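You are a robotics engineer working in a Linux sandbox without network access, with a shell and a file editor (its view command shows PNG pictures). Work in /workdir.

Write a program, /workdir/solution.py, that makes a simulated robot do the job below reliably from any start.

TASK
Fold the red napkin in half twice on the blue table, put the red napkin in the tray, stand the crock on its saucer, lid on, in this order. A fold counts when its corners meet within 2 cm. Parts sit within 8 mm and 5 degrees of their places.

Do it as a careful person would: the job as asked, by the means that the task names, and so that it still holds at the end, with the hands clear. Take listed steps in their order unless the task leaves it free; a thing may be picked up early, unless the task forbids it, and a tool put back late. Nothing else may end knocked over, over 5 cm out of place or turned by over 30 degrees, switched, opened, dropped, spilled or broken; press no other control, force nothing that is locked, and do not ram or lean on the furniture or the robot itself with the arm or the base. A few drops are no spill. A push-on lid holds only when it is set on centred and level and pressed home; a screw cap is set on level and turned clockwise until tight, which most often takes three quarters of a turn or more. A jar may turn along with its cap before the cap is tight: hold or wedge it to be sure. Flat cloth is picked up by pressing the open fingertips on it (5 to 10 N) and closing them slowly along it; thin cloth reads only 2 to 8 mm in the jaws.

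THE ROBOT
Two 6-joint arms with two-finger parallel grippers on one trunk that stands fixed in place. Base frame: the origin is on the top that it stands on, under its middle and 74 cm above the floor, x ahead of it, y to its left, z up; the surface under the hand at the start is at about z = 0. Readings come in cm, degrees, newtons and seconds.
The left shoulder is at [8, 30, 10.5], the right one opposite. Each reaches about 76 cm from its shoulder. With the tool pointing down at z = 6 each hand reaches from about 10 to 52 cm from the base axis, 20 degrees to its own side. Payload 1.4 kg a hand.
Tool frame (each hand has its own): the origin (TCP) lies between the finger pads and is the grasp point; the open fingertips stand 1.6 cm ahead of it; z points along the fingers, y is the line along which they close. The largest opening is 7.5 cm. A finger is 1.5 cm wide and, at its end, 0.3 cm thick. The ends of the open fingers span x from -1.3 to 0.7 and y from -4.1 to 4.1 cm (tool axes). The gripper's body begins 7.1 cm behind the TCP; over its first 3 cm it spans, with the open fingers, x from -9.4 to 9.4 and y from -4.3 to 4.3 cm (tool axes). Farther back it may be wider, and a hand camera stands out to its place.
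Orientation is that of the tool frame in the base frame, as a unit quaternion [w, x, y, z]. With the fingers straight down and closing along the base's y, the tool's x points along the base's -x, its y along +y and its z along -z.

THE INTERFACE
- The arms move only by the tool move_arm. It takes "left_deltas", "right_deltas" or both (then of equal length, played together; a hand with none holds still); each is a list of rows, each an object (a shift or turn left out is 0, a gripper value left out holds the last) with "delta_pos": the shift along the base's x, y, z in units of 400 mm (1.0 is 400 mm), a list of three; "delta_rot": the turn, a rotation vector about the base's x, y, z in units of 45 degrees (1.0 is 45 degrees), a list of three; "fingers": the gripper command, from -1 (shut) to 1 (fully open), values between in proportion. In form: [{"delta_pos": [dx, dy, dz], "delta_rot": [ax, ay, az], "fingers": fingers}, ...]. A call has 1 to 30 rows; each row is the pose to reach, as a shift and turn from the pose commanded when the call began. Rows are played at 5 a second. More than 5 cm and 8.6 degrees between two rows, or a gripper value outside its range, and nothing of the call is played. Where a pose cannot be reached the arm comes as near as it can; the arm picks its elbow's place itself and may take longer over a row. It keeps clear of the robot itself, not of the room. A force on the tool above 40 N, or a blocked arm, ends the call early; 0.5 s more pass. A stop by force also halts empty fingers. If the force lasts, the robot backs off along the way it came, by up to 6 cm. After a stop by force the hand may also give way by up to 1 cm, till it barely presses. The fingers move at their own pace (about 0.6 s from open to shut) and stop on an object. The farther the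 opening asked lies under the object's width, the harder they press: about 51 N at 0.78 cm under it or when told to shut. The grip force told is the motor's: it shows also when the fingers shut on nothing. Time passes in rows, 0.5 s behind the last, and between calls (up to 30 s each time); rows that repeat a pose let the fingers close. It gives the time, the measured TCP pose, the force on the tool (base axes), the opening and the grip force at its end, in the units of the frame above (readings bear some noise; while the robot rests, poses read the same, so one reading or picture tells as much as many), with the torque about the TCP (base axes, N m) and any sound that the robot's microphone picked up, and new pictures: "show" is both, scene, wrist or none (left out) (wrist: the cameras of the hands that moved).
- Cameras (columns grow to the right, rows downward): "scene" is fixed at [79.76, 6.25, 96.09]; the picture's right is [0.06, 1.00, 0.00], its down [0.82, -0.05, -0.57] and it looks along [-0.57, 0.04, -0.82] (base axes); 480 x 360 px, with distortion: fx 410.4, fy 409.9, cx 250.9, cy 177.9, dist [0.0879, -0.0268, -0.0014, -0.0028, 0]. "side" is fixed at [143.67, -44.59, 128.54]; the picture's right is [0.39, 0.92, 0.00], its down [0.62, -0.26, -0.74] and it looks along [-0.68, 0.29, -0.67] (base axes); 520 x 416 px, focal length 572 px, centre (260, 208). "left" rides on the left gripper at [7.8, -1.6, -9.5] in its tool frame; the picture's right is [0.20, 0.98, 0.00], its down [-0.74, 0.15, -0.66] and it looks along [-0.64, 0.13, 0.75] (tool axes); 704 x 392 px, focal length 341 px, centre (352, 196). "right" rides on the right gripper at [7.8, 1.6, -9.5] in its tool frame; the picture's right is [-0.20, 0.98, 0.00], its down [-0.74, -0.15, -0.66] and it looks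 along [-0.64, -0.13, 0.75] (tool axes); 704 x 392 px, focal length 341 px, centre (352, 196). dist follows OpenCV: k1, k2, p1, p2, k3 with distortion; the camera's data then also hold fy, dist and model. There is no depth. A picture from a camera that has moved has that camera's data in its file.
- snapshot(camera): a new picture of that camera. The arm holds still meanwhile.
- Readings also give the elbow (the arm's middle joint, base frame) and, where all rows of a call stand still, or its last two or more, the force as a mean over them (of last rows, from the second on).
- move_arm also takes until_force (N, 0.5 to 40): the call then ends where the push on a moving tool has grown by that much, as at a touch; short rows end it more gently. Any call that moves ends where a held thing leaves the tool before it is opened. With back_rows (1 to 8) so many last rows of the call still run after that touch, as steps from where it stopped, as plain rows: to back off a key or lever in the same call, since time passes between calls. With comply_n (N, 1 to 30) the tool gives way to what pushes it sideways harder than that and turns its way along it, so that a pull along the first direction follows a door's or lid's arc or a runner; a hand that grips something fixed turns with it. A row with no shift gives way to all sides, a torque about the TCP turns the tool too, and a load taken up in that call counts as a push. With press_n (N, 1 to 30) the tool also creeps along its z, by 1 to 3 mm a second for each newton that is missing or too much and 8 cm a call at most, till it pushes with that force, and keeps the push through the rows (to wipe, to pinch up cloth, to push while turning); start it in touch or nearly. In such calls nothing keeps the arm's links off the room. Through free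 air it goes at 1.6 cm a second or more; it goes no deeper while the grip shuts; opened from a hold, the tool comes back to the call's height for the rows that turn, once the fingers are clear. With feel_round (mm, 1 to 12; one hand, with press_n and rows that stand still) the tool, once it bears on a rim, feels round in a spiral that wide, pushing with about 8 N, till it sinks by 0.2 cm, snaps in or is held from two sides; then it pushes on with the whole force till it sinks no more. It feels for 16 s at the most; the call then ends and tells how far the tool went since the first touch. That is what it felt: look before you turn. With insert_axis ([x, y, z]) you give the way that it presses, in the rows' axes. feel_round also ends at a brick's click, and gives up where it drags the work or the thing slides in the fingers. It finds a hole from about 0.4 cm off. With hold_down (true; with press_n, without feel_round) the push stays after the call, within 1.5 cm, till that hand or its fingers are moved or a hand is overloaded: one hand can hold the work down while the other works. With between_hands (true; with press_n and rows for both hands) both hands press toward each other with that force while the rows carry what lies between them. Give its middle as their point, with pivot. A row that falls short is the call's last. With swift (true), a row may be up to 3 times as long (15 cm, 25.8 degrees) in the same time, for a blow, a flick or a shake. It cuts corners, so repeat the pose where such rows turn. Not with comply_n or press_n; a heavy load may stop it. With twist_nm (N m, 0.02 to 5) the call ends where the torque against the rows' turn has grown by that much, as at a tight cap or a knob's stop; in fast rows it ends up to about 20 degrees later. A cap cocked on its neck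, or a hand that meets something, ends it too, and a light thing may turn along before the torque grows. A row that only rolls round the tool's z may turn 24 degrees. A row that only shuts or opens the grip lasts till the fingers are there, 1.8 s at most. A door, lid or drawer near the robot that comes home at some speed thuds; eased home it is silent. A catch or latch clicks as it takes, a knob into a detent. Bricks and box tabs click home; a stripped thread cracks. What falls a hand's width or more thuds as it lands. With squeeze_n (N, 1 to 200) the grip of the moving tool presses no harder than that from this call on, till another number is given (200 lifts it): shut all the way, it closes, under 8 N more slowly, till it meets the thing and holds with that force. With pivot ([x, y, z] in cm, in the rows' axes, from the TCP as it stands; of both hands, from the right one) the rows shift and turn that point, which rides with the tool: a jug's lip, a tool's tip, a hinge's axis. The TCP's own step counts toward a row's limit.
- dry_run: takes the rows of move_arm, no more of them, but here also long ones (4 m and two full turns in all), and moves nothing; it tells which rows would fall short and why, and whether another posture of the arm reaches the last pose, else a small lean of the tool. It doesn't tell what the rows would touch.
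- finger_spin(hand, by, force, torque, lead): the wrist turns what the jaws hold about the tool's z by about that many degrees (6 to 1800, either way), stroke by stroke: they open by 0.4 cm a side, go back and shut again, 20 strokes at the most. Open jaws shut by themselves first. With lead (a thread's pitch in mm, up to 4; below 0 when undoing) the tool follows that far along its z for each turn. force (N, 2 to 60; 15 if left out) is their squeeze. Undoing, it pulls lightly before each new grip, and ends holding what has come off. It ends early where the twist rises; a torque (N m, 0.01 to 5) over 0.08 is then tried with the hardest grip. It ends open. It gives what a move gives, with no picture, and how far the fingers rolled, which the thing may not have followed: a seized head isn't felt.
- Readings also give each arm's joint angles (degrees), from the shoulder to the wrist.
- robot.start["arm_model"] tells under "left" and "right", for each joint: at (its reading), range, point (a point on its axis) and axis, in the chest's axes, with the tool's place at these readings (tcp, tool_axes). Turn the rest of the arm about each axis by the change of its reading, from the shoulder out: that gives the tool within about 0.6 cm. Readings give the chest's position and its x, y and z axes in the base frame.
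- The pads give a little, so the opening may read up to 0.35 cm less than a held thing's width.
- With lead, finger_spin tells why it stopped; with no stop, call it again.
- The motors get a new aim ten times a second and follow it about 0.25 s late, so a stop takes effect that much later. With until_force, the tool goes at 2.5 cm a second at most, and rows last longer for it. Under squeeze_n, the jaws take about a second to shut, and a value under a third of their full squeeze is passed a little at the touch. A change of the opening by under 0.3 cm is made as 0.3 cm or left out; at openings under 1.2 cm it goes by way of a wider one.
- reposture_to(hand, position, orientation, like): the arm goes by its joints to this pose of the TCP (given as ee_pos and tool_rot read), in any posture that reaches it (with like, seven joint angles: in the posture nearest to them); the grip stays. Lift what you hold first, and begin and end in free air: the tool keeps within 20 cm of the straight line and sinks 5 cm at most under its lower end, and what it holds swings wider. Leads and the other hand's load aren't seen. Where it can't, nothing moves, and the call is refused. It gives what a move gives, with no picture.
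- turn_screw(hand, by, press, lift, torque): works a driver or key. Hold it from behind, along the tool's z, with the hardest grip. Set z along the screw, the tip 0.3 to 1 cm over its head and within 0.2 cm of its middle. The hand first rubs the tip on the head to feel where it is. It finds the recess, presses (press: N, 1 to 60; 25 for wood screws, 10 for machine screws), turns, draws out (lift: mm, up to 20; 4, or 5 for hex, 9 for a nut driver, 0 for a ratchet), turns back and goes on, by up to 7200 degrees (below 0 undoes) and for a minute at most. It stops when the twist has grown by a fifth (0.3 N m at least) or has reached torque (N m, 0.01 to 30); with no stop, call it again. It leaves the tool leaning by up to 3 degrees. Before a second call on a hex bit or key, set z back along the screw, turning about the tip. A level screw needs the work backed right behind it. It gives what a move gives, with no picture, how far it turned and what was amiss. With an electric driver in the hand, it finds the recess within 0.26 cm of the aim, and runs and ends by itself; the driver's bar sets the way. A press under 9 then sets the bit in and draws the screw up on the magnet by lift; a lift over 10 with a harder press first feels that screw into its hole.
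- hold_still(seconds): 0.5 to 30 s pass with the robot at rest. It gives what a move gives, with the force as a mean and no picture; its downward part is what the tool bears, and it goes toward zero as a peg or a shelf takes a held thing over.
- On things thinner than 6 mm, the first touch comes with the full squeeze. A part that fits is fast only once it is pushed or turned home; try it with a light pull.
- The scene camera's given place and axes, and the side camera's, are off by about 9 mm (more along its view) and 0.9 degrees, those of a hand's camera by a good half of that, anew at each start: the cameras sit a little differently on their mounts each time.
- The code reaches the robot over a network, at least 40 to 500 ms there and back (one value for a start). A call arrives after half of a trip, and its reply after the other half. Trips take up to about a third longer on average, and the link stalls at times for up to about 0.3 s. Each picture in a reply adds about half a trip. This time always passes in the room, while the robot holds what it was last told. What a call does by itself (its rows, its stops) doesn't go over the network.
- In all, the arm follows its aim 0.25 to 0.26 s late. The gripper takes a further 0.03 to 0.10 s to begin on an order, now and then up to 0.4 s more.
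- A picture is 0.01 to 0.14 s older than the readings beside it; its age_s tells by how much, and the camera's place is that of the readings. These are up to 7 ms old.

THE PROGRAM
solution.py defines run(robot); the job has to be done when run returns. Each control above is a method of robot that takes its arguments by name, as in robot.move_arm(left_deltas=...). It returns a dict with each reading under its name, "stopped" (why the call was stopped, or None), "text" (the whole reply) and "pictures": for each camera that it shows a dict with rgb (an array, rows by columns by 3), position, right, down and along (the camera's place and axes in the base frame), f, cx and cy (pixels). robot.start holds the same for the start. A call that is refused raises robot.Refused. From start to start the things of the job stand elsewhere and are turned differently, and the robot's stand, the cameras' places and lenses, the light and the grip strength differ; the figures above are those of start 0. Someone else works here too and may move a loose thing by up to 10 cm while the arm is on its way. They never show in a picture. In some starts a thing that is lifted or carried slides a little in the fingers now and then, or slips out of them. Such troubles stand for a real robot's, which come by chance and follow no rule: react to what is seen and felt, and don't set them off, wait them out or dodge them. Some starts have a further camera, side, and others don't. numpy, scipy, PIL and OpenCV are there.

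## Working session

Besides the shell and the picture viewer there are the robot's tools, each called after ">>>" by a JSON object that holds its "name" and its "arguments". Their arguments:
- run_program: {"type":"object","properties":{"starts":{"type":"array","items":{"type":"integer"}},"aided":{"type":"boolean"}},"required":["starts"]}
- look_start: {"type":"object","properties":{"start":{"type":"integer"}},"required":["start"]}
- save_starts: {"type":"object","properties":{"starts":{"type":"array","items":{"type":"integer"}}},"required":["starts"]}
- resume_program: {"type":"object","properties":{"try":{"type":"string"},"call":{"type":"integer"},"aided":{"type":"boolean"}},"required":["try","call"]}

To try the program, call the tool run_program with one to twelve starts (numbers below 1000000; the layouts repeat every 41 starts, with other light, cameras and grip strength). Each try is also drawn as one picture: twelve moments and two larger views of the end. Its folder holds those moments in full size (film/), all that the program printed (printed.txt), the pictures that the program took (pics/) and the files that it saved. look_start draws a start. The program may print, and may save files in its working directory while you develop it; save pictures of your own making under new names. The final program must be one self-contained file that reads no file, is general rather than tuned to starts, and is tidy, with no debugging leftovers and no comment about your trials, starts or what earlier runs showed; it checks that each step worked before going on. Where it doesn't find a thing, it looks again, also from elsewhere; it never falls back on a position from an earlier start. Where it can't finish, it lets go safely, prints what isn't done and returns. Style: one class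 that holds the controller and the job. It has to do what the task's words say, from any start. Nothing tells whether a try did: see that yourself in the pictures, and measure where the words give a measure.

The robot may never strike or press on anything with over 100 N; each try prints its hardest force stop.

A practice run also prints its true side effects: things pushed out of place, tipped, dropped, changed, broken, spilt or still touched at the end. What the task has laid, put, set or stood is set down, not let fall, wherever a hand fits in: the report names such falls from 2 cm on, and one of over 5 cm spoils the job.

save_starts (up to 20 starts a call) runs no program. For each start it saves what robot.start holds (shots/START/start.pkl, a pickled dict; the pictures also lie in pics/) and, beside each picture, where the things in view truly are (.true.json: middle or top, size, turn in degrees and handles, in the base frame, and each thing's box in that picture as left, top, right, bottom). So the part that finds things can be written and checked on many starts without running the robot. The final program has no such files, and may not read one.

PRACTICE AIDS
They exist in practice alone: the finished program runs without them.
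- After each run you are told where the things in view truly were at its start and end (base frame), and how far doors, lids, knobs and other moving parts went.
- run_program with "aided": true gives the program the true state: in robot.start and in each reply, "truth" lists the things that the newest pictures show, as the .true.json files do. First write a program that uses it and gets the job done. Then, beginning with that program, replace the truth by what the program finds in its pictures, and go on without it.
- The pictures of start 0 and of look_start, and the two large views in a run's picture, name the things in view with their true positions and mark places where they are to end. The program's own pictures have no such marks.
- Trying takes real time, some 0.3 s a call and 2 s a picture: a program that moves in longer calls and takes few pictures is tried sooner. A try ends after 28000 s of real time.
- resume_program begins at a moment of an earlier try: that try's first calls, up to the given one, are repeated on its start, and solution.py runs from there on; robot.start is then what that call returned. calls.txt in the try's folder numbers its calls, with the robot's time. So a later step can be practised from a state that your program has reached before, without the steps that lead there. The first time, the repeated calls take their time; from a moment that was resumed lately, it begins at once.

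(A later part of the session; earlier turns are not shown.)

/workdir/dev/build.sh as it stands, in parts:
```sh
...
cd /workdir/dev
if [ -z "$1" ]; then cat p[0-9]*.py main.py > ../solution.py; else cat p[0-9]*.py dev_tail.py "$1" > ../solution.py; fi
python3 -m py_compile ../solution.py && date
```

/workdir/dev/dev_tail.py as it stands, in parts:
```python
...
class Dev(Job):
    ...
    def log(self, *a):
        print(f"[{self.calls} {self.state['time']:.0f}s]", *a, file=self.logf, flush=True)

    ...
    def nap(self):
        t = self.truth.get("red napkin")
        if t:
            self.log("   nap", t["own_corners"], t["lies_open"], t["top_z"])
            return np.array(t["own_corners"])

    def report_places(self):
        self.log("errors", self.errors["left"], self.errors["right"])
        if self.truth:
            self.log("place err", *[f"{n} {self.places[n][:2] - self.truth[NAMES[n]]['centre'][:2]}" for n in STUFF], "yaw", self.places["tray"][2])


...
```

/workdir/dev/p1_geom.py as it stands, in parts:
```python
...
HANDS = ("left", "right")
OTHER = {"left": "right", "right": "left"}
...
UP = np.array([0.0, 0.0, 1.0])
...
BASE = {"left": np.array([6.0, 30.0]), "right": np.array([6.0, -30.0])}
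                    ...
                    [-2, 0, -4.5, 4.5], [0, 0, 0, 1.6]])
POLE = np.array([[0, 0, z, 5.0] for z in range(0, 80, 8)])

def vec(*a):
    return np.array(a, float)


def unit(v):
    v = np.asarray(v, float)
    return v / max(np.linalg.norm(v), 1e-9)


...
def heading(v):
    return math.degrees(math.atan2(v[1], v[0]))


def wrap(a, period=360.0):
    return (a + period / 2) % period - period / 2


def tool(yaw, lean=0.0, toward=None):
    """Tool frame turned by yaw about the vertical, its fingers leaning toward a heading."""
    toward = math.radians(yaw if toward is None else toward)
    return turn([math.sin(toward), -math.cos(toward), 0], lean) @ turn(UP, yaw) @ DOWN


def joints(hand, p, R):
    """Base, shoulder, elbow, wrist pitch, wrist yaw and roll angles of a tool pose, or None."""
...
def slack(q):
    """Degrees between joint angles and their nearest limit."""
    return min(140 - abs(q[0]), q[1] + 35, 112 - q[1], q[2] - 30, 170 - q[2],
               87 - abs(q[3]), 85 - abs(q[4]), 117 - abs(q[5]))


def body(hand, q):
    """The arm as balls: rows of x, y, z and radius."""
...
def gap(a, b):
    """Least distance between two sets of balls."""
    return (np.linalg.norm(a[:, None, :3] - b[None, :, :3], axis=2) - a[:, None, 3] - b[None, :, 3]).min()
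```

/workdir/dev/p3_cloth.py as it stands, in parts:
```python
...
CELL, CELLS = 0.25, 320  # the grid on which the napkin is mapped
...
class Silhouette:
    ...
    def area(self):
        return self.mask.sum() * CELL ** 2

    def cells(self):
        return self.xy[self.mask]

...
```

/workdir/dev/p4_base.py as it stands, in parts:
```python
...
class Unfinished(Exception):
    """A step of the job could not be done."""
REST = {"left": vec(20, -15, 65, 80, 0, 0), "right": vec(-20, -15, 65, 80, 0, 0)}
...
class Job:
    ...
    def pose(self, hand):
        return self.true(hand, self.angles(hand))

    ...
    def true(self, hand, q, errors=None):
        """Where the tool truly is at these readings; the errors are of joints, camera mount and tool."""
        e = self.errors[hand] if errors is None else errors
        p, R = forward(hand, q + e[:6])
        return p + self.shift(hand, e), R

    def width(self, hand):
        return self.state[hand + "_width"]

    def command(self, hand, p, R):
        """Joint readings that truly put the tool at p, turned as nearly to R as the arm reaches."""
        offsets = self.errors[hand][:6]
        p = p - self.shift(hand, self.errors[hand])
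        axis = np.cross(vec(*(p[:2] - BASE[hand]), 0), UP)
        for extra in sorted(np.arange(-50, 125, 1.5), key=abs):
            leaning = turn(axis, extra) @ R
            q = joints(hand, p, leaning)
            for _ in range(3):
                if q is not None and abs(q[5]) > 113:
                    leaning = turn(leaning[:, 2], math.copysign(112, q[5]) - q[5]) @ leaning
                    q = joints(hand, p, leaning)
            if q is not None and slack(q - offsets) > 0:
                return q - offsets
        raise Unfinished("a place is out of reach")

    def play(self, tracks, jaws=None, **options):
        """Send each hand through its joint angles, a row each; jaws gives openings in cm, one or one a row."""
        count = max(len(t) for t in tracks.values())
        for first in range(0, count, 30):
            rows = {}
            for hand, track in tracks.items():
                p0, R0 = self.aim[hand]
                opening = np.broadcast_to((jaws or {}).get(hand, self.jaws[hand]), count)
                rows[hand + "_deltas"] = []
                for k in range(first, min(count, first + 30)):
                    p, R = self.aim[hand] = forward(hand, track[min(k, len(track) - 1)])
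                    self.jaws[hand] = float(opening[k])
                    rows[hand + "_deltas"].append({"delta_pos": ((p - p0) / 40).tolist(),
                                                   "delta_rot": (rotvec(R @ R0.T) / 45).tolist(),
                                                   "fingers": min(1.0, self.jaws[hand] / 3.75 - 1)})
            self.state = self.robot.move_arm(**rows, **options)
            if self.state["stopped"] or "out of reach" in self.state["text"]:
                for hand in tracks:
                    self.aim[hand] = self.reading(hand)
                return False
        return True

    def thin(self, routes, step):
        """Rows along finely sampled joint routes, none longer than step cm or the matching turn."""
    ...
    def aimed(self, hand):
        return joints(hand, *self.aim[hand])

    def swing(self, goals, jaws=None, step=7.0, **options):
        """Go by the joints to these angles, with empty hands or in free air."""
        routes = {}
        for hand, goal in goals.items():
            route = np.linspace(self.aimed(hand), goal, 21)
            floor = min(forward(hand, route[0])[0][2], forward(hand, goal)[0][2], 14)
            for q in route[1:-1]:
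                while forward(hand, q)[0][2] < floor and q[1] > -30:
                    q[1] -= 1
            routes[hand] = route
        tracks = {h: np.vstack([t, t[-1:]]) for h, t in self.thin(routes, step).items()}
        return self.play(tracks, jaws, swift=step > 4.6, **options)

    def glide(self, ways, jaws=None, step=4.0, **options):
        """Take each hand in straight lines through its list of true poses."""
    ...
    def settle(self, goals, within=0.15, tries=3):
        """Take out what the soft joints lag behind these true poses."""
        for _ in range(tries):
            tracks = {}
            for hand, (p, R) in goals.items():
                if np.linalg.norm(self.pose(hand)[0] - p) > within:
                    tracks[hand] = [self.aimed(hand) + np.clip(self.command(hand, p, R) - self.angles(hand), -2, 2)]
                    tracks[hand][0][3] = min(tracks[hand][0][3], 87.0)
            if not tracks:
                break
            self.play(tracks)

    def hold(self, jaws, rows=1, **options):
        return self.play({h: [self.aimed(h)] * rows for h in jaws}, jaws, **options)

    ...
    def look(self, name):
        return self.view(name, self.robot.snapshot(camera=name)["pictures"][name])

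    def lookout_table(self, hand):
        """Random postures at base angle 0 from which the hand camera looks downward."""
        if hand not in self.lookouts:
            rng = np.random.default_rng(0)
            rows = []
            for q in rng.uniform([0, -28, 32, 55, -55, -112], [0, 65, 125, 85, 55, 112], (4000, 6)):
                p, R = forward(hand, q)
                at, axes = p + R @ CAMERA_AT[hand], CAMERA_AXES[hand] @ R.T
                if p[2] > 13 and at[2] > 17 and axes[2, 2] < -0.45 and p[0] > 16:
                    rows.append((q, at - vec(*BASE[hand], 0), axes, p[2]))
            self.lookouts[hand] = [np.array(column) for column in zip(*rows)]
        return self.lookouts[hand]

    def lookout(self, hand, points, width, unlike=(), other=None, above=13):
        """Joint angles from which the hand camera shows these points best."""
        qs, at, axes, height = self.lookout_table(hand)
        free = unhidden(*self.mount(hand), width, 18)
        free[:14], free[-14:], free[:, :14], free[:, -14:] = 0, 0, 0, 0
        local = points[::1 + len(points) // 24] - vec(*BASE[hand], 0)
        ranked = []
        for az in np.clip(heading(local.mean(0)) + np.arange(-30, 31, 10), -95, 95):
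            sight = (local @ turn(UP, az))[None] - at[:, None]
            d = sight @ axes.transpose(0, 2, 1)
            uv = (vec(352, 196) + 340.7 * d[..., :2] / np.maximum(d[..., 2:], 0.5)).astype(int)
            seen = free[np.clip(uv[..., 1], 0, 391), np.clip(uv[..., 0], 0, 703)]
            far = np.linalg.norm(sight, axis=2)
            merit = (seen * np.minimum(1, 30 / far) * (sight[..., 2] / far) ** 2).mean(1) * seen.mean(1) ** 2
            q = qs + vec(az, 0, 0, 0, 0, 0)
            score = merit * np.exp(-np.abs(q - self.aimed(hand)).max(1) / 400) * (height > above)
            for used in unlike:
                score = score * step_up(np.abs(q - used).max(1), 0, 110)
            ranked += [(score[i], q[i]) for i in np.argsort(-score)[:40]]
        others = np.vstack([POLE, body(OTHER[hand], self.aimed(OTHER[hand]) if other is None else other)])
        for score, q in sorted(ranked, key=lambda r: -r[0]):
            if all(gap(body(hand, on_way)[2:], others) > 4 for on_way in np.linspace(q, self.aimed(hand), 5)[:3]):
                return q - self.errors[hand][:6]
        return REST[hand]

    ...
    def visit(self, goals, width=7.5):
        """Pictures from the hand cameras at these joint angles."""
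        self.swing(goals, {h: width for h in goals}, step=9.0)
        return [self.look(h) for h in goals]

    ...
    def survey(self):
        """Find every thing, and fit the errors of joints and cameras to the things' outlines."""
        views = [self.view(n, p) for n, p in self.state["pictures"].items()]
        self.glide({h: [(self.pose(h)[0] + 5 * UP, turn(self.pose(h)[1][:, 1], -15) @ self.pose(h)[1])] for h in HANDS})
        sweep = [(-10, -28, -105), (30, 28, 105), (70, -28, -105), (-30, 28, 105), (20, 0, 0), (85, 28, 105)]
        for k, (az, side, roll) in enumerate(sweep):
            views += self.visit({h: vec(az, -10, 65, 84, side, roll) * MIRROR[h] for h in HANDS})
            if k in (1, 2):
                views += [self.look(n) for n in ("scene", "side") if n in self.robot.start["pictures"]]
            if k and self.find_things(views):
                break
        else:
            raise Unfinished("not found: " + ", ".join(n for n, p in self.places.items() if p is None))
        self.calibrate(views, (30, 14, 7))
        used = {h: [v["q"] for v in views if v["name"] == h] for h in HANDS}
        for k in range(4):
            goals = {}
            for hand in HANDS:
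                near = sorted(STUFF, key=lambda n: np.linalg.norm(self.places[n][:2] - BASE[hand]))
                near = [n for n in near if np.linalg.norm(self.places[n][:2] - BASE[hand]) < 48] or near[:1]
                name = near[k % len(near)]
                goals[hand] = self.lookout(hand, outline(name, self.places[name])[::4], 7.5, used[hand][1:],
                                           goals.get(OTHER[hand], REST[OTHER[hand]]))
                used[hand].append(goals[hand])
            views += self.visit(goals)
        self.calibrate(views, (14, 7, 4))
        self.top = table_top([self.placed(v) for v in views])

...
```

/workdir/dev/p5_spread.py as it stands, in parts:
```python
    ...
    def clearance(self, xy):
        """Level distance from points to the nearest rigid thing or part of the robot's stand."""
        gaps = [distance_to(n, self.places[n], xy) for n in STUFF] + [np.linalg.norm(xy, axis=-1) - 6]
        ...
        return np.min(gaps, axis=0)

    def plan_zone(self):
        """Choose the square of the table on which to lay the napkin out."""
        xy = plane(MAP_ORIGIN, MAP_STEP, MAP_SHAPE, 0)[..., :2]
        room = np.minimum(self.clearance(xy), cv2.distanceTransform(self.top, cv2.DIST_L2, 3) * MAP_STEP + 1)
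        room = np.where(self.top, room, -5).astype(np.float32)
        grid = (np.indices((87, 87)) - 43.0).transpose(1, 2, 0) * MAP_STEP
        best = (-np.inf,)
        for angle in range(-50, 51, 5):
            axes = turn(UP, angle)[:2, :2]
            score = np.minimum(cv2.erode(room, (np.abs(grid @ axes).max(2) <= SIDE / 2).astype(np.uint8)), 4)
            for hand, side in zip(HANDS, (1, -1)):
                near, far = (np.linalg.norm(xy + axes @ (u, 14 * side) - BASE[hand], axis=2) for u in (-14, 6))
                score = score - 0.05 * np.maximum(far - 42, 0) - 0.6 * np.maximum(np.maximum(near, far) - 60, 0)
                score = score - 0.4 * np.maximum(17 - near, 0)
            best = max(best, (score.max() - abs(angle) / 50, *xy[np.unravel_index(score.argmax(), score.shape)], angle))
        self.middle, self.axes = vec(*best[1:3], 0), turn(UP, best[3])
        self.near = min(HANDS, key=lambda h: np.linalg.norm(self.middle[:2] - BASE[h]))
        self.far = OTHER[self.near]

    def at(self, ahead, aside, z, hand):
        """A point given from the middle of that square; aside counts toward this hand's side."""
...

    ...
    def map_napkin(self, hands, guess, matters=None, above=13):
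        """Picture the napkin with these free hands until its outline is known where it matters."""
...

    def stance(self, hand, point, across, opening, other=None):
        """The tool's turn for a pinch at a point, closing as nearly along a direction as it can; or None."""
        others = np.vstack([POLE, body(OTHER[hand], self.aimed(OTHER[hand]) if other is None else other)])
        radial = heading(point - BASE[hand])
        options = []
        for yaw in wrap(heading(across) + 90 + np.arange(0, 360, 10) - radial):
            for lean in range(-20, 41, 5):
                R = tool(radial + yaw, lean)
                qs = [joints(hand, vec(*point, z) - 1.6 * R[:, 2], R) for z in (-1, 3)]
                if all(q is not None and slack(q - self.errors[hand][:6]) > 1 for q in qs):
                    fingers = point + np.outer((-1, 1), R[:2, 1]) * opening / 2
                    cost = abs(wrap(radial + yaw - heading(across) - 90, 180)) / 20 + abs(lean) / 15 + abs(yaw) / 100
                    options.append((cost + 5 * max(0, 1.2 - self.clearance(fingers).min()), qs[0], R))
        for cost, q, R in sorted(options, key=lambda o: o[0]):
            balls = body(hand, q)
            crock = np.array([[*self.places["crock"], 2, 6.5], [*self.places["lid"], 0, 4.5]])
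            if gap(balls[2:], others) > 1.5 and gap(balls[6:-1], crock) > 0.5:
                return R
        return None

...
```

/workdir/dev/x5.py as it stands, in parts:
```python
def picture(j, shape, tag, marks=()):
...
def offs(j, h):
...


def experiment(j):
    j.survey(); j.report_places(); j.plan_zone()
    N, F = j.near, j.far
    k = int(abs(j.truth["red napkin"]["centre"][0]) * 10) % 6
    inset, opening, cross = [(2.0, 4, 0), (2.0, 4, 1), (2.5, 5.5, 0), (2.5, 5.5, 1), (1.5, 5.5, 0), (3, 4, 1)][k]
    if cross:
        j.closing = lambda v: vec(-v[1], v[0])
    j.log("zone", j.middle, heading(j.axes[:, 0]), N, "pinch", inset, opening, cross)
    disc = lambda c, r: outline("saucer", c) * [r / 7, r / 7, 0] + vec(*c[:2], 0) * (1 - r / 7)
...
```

```bash
cd /workdir; python3 - <<'E'
s=open('dev/p1_geom.py').read()
s+='''

def unhindered(hand, q):
    """Whether the arm, in this posture, keeps off its own base and the robot's pole."""
    balls = body(hand, q)
    return gap(balls[7:], np.vstack([balls[:2], [*BASE[hand], 4, 5]])) > -0.7 and gap(balls[2:], POLE) > 3.5
'''
s=s.replace("POLE = np","APART = 5.5  # least gap between the two arms\nPOLE = np")
open('dev/p1_geom.py','w').write(s)
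s=open('dev/p4_base.py').read()
s=s.replace("if q is not None and slack(q - offsets) > 0:","if q is not None and slack(q - offsets) > 0 and unhindered(hand, q):")
s=s.replace("""        others = np.vstack([POLE, body(OTHER[hand], self.aimed(OTHER[hand]) if other is None else other)])
        for score, q in sorted(ranked, key=lambda r: -r[0]):
            if all(gap(body(hand, on_way)[2:], others) > 4 for on_way in np.linspace(q, self.aimed(hand), 5)[:3]):""",
"""        others = body(OTHER[hand], self.aimed(OTHER[hand]) if other is None else other)
        for score, q in sorted(ranked, key=lambda r: -r[0]):
            way = np.linspace(q, self.aimed(hand), 7)[:5]
            if all(gap(body(hand, on_way), others) > APART + 1 and unhindered(hand, on_way) for on_way in way):""")
s=s.replace("[0, 65, 125, 85, 55, 112]","[0, 65, 125, 82, 55, 112]").replace("vec(az, -10, 65, 84, side, roll)","vec(az, -10, 65, 82, side, roll)")
s=s.replace("""        tracks = {h: np.vstack([t, t[-1:]]) for h, t in self.thin(routes, step).items()}
        return self.play(tracks, jaws, swift=step > 4.6, **options)""","""        return self.play(self.thin(routes, step), jaws, swift=step > 4.6, **options)""")
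s=s.replace("""        self.swing(goals, {h: width for h in goals}, step=9.0)
""","""        self.swing(goals, {h: width for h in goals}, step=9.0, rest=1)
""").replace("def swing(self, goals, jaws=None, step=7.0, **options):","def swing(self, goals, jaws=None, step=8.0, **options):")
s=s.replace("""    def play(self, tracks, jaws=None, **options):
        \"\"\"Send each hand through its joint angles, a row each; jaws gives openings in cm, one or one a row.\"\"\"
        count = max(len(t) for t in tracks.values())""","""    def play(self, tracks, jaws=None, rest=0, **options):
        \"\"\"Send each hand through its joint angles, a row each; jaws gives openings in cm, one or one a row.\"\"\"
        count = max(len(t) for t in tracks.values()) + rest""")
s=s.replace("""            if not tracks:
                break
            self.play(tracks)""","""            if not tracks or not self.play(tracks):
                break""")
open('dev/p4_base.py','w').write(s)

s=open('dev/p3_cloth.py').read()
s+='''
    def outline(self):
        contours = cv2.findContours(self.mask.astype(np.uint8), cv2.RETR_EXTERNAL, cv2.CHAIN_APPROX_NONE)[0]
        return self.xy[0, 0] + CELL * np.vstack(contours)[:, 0, ::-1]

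    def corners(self):
        """The corners of the four straight sides that fit the outline, in order round it."""
        rim = self.outline()
        box = cv2.boxPoints(cv2.minAreaRect(rim.astype(np.float32))).astype(float)
        for reach in (2.5, 1.2, 0.7):
            lines = []
            for a, b in zip(box, np.roll(box, -1, 0)):
                along = unit(b - a)
                s, off = (rim - a) @ along, (rim - a) @ (-along[1], along[0])
                used = (s > 1) & (s < np.linalg.norm(b - a) - 1) & (np.abs(off) < reach)
                if used.sum() > 12:
                    fit = cv2.fitLine(rim[used].astype(np.float32), cv2.DIST_L1, 0, 0.01, 0.01)[:, 0].astype(float)
                    along, a = fit[:2], fit[2:]
                normal = vec(-along[1], along[0])
                normal *= np.sign(normal @ (a - box.mean(0)))
                lines.append([*normal, normal @ a + CELL / 2])
            lines = np.array(lines)
            box = np.array([np.linalg.solve(lines[[k - 1, k], :2], lines[[k - 1, k], 2]) for k in range(4)])
        return box
'''
open('dev/p3_cloth.py','w').write(s)

s=open('dev/p5_spread.py').read()
s=s.replace("- abs(angle) / 50,","- abs(angle) / 15,")
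s=s.replace("score = score - 0.4 * np.maximum(17 - near, 0)","score = score - 0.25 * np.maximum(19 - near, 0)\n                score = score - 0.3 * np.maximum(19 - np.linalg.norm(xy + axes @ (-14, 14 * side), axis=2), 0)")
a=s.index('    def stance('); 
s=s[:a]+'''    def stance(self, hand, point, across, opening, other=None, keen=1.0):
        """The tool's turn for a pinch at a point, closing as nearly along a direction as it can; or None."""
        others = body(OTHER[hand], self.aimed(OTHER[hand]) if other is None else other)
        crockery = np.array([[*self.places["crock"], 2, 6.5], [*self.places["lid"], 0, 4.5]])
        radial = heading(point - BASE[hand])
        options = []
        for yaw in wrap(heading(across) + 90 + np.arange(0, 360, 10) - radial):
            for lean in range(-30, 41, 5):
                R = tool(radial + yaw, lean)
                fingers = point + np.outer((-1, 1), R[:2, 1]) * opening / 2
                cost = keen * abs(wrap(radial + yaw - heading(across) - 90, 180)) / 20 + abs(lean) / 15 + abs(yaw) / 100
                options.append((cost + 5 * max(0, 1.2 - self.clearance(fingers).min()), R))
        for cost, R in sorted(options, key=lambda o: o[0]):
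            qs = [joints(hand, vec(*point, z) - 1.6 * R[:, 2] - self.shift(hand, self.errors[hand]), R) for z in (-1, 4)]
            if all(q is not None and slack(q - self.errors[hand][:6]) > 1 and unhindered(hand, q) for q in qs):
                balls = body(hand, qs[0])
                if gap(balls, others) > APART and gap(balls[6:-1], crockery) > 0.5:
                    return R
        return None

    def nudge(self, shifts, jaws=None):
        """Shift the hands' aims, keeping what settle() has made up for."""
        ways = {}
        for hand, shift in shifts.items():
            p, R = self.true(hand, self.aimed(hand))
            ways[hand] = [(p + shift, R)]
        return self.glide(ways, jaws, step=2.5)

    def tip(self, hand):
        p, R = self.pose(hand)
        return p + 1.6 * R[:, 2]

    def pinch(self, grips, opening, press=0.9):
        """Press the open fingertips on the cloth at each hand's point and turn, and shut them slowly."""
        above = lambda z: {h: (vec(*xy, z) - 1.6 * R[:, 2], R) for h, (xy, R) in grips.items()}
        self.swing({h: self.command(h, *pose) for h, pose in above(9).items()}, {h: opening for h in grips})
        self.glide({h: [pose] for h, pose in above(1.5).items()}, step=3.0)
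        self.settle(above(1.5), within=0.35, tries=1)
        self.nudge({h: -(self.tip(h)[2] + press) * UP for h in grips})
        self.pressed = {h: (self.tip(h), self.state[h + "_force"]) for h in grips}
        widths = np.r_[np.linspace(opening, 1.3, math.ceil((opening - 1.3) / 1.5) + 1)[1:], 0]
        self.hold({h: widths for h in grips}, len(widths))
        spots = {h: self.tip(h) for h in grips}
        self.nudge({h: (3 + press) * UP for h in grips})
        return spots

    def holds(self, hand):
        return self.width(hand) > 0.04

    def let_go(self, hands, opening=4.0):
        self.hold({h: opening for h in hands})
        self.glide({h: [(self.pose(h)[0] + max(3, 10 - self.pose(h)[0][2]) * UP, self.pose(h)[1])] for h in hands})

    def carry(self, ways, turns, step=4.0, rest=0):
        """Take the fingertips through these points, the tools turned as given where they reach so."""
        poses = {}
        for hand, way in ways.items():
            Rs = [self.true(hand, self.command(hand, p + 1.5 * UP, turns[hand]))[1] for p in way]
            poses[hand] = [(p - 1.6 * R[:, 2], R) for p, R in zip(way, Rs)]
        return self.glide(poses, step=step, rest=rest)

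    def radial(self, hand, p, lean=15):
        return tool(heading(p[:2] - BASE[hand]), lean)

    def take(self, hand, shape, point, inset, opening):
        """Pinch the napkin just inside a point of its outline; where it is held, or None."""
        inward = shape.inward(point)
        point = point + inset * inward
        R = self.stance(hand, point, inward, opening)
        if R is None:
            return None
        spot = self.pinch({hand: (point, R)}, opening)[hand]
        return spot if self.holds(hand) else None

    def stretch(self, middle, turns, span):
        """Draw the hands apart until the cloth between them is taut; the span at which it is."""
        pair = lambda s: {h: [middle + self.axes[:, 1] * side * s / 2] for h, side in zip(HANDS, (1, -1))}
        while span < 44:
            self.carry(pair(span), turns, rest=1)
            got = (self.tip("left") - self.tip("right")) @ self.axes[:, 1]
            self.log("   stretch", span, round(got, 1), [self.state[h + "_force"] for h in HANDS], [self.width(h) for h in HANDS])
            if span - got > 2.5 or not all(map(self.holds, HANDS)):
                break
            span += 4.5
        return got
'''
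open('dev/p5_spread.py','w').write(s)

s=open('dev/x5.py').read()
open('dev/xh.py','w').write(s[:s.index('def experiment')]+'''
def disc(c, r):
    return outline("saucer", c) * [r / 7, r / 7, 0] + vec(*c[:2], 0) * (1 - r / 7)

''')
E
sed -i 's/dev_tail.py "\$1"/dev_tail.py xh.py "$1"/' dev/build.sh
cat > dev/x6.py <<'E'

def experiment(j):
    j.survey(); j.report_places(); j.plan_zone()
    N, F = j.near, j.far
    k = int(abs(j.truth["red napkin"]["centre"][0]) * 10) % 3
    inset, opening = [(1.0, 4), (1.5, 4), (0.6, 4.5)][k]
    j.log("zone", j.middle, heading(j.axes[:, 0]), N, "pinch", inset, opening)
    lies = lambda: j.truth["red napkin"]["lies_open"]

    def take(h, shape, point, tag, inset=inset):
        picture(j, shape, tag, [point])
        for attempt in range(2):
            s = j.take(h, shape, point, inset + attempt, opening + 1.5 * attempt)
            j.log("TAKE", tag, attempt, point, s, offs(j, h))
            if s is not None:
                return s
        raise Unfinished("pinch")

    def lay2(span):
        turns = {h: j.radial(h, j.at(-5, 14, 0, h)) for h in HANDS}
        here = {h: j.tip(h) for h in HANDS}
        pair = lambda u, z, s: {F: j.at(u, 14 if s < 28 else s / 2, z, F), N: j.at(u, (14 if s < 28 else s / 2) - s, z, F)}
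        ways = [{h: vec(*(0.95 * here[h] + 0.05 * here[OTHER[h]])[:2], 16) for h in HANDS}, pair(4, 33, span - 2)]
        j.carry({h: [w[h] for w in ways] for h in HANDS}, turns)
        span = j.stretch((ways[1][F] + ways[1][N]) / 2, turns, span + 2) + 0.3
        j.log("span", span, offs(j, F), offs(j, N)); j.nap(); j.look("scene")
        deep = 29 if span < 34 else 25
        far = -14 + deep + 9
        while np.linalg.norm(pair(far, 0, span)[F][:2] - BASE[F]) > 66: far -= 1
        j.carry({h: [pair(far, deep + 3, span)[h]] for h in HANDS}, turns, rest=3); j.nap()
        ways = [pair(far - 3, deep - 1, span), pair(-13, 1.5 if span < 32 else 3.5, span)]
        j.carry({h: [w[h] for w in ways] for h in HANDS}, turns, step=3.0); j.nap()
        return span

    j.swing({F: REST[F]})
    shape = j.map_napkin([N], disc(j.places["napkin"], 10))
    c = shape.cells(); c = c[j.clearance(c) > 3]
    take(N, shape, c[np.linalg.norm(c - shape.cells().mean(0), axis=1).argmax()], "heap", 2.0)
    top, end = j.at(2, 24, 40, F), j.at(-4, -20, 9, F)
    here = j.tip(N)
    j.carry({N: [vec(*(0.7 * here + 0.3 * j.middle)[:2], 25), j.at(2, 10, 45, F), top]}, {N: j.radial(N, top)}, rest=3); j.nap()
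    j.carry({N: [end]}, {N: tool(heading(top - end) * 0.6 + heading(end[:2] - BASE[N]) * 0.4, 25)}); j.nap()
    way = unit((top - end)[:2])
    shape = j.map_napkin([F], disc(j.at(0, 5, 0, F), 9), lambda xy: (xy - end[:2]) @ way > 15)
    c = shape.cells()
    a = take(F, shape, c[(c @ way).argmax()], "tip")
    span = np.linalg.norm(a - end)
    for round_ in range(4):
        span = lay2(span)
        j.let_go([N])
        a, axis = j.tip(F)[:2], j.axes[:2, 1]
        shape = j.map_napkin([N], disc(j.at(6, 0, 0, F), 15), lambda xy: (xy - a) @ j.axes[:2, 0] > 12)
        j.log("area", shape.area(), lies())
        if lies() > 0.85:
            picture(j, shape, "flat")
            break
        c = shape.cells() - a
        c = c[np.linalg.norm(c, axis=1) < 30.5]
        p = take(N, shape, a + c[(c @ j.axes[:2, 0]).argmax()], f"side{round_}")
        span = np.linalg.norm(p[:2] - a)
    j.let_go([F]); j.nap()
    shape = j.map_napkin([F, N], disc(j.middle, 19)); box = shape.corners(); picture(j, shape, "end", box)
    j.log("END area", shape.area(), lies(), box.tolist())
    if lies() < 0.9:
        return
    order = lambda box: {(h, u): box[np.argmax((box - box.mean(0)) @ (j.at(u, 1, 0, h) - j.middle)[:2])] for h in HANDS for u in (-1, 1)}
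    K = order(box)
    grips = {}
    j.swing(dict(REST))
    for h in HANDS:
        inward = unit(box.mean(0) - K[h, -1])
        grips[h] = (K[h, -1] + inset * inward, j.stance(h, K[h, -1] + inset * inward, inward, opening))
        j.log("stance", h, grips[h][1][:, 1], grips[h][1][:, 2], inward)
    spots = j.pinch(grips, opening)
    j.log("TAKE fold", spots, offs(j, "left"), offs(j, "right")); j.nap()
    ways = {}
    for h in HANDS:
        goal = K[h, 1] + inset * unit(box.mean(0) - K[h, 1])
        ways[h] = [vec(*(spots[h][:2] + (goal - spots[h][:2]) * s), z) for s, z in ((0.15, 7), (0.4, 12), (0.65, 11), (0.9, 4.5), (1, 1.3))]
    j.carry(ways, {h: grips[h][1] for h in HANDS}, step=2.5)
    j.settle({h: (ways[h][-1] - 1.6 * j.pose(h)[1][:, 2], j.true(h, j.aimed(h))[1]) for h in HANDS}, tries=2)
    j.log("placed", [j.tip(h) for h in HANDS], [w[-1] for w in ways.values()]); j.nap(); j.look("left"); j.look("right")
    j.let_go(HANDS, 3.0); j.nap()
    shape = j.map_napkin([F, N], disc(j.at(7, 0, 0, F), 16)); box = shape.corners(); picture(j, shape, "fold1", box)
    j.log("FOLD1", shape.area(), box.tolist()); j.nap()
    j.swing({F: REST[F]})
    K = order(box)
    a, b = (0.6 * K[h, 1] + 0.4 * K[h, -1] for h in HANDS)
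    way = unit(b - a)
    R = j.stance(N, a + inset * way, way, opening + 1, keen=3)
    spot = j.pinch({N: (a + inset * way, R)}, opening + 1)[N]
    j.log("TAKE fold2", spot, R[:, 1], R[:, 2], j.width(N)); j.nap()
    goal = b - inset * way
    path = [vec(*(spot[:2] + (goal - spot[:2]) * s), z) for s, z in ((0.15, 7), (0.4, 12), (0.65, 11), (0.9, 5), (1, 1.8))]
    j.carry({N: path}, {N: R}, step=2.5)
    j.settle({N: (path[-1] - 1.6 * j.pose(N)[1][:, 2], j.true(N, j.aimed(N))[1])}, tries=2)
    j.log("placed", j.tip(N), path[-1]); j.nap(); j.look("scene")
    j.let_go([N], 3.0); j.nap()
    shape = j.map_napkin([N, F], disc((b + box.mean(0)) / 2, 11)); box = shape.corners(); picture(j, shape, "fold2", box)
    j.log("FOLD2", shape.area(), box.tolist()); j.nap()
E
dev/build.sh x6.py
```

```text
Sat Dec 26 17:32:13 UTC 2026
```

```bash
cd /workdir; ls dev tmp runs | head -150; wc -l dev/*.py; cat dev/build.sh
```

```text
dev:
a_core.py
b_exp.py
build.sh
dev_tail.py
p1_geom.py
p2_vision.py
p3_cloth.py
p4_base.py
p5_spread.py
x1.py
x2.py
x3.py
x4.py
x5.py
x6.py
xh.py

runs:
003_start0
004_start0
005_start0
006_start0
006_start12
006_start13
006_start7
007_start0
007_start10
007_start6
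007_start9
009_start0
009_start1
009_start100
009_start13
009_start18
009_start20
009_start21
009_start22
009_start25
009_start34
009_start59
009_start6
010_start0
010_start1
010_start11
010_start13
010_start18
010_start2
010_start21
010_start22
010_start3
010_start34
010_start4
010_start5

tmp:
all.py
cal.pkl
cal1.py
cal2.py
cal3.pkl
cal3.py
cal4.py
cal5.py
col.py
fing.py
geo.py
lib.py
m.png
maps.py
mont.py
ov.py
ov0.png
ov1.png
ov2.png
ov2.py
ov3.png
reach.py
rep.py
t.py
   93 dev/a_core.py
   93 dev/b_exp.py
   75 dev/dev_tail.py
  121 dev/p1_geom.py
  209 dev/p2_vision.py
  102 dev/p3_cloth.py
  305 dev/p4_base.py
  141 dev/p5_spread.py
   26 dev/x1.py
   47 dev/x2.py
   35 dev/x3.py
    4 dev/x4.py
   89 dev/x5.py
  100 dev/x6.py
   25 dev/xh.py
 1465 total
#!/bin/bash
# build.sh [experiment file]: without an argument the final program
cd /workdir/dev
if [ -z "$1" ]; then cat p[0-9]*.py main.py > ../solution.py; else cat p[0-9]*.py dev_tail.py xh.py "$1" > ../solution.py; fi
python3 -m py_compile ../solution.py && date
```

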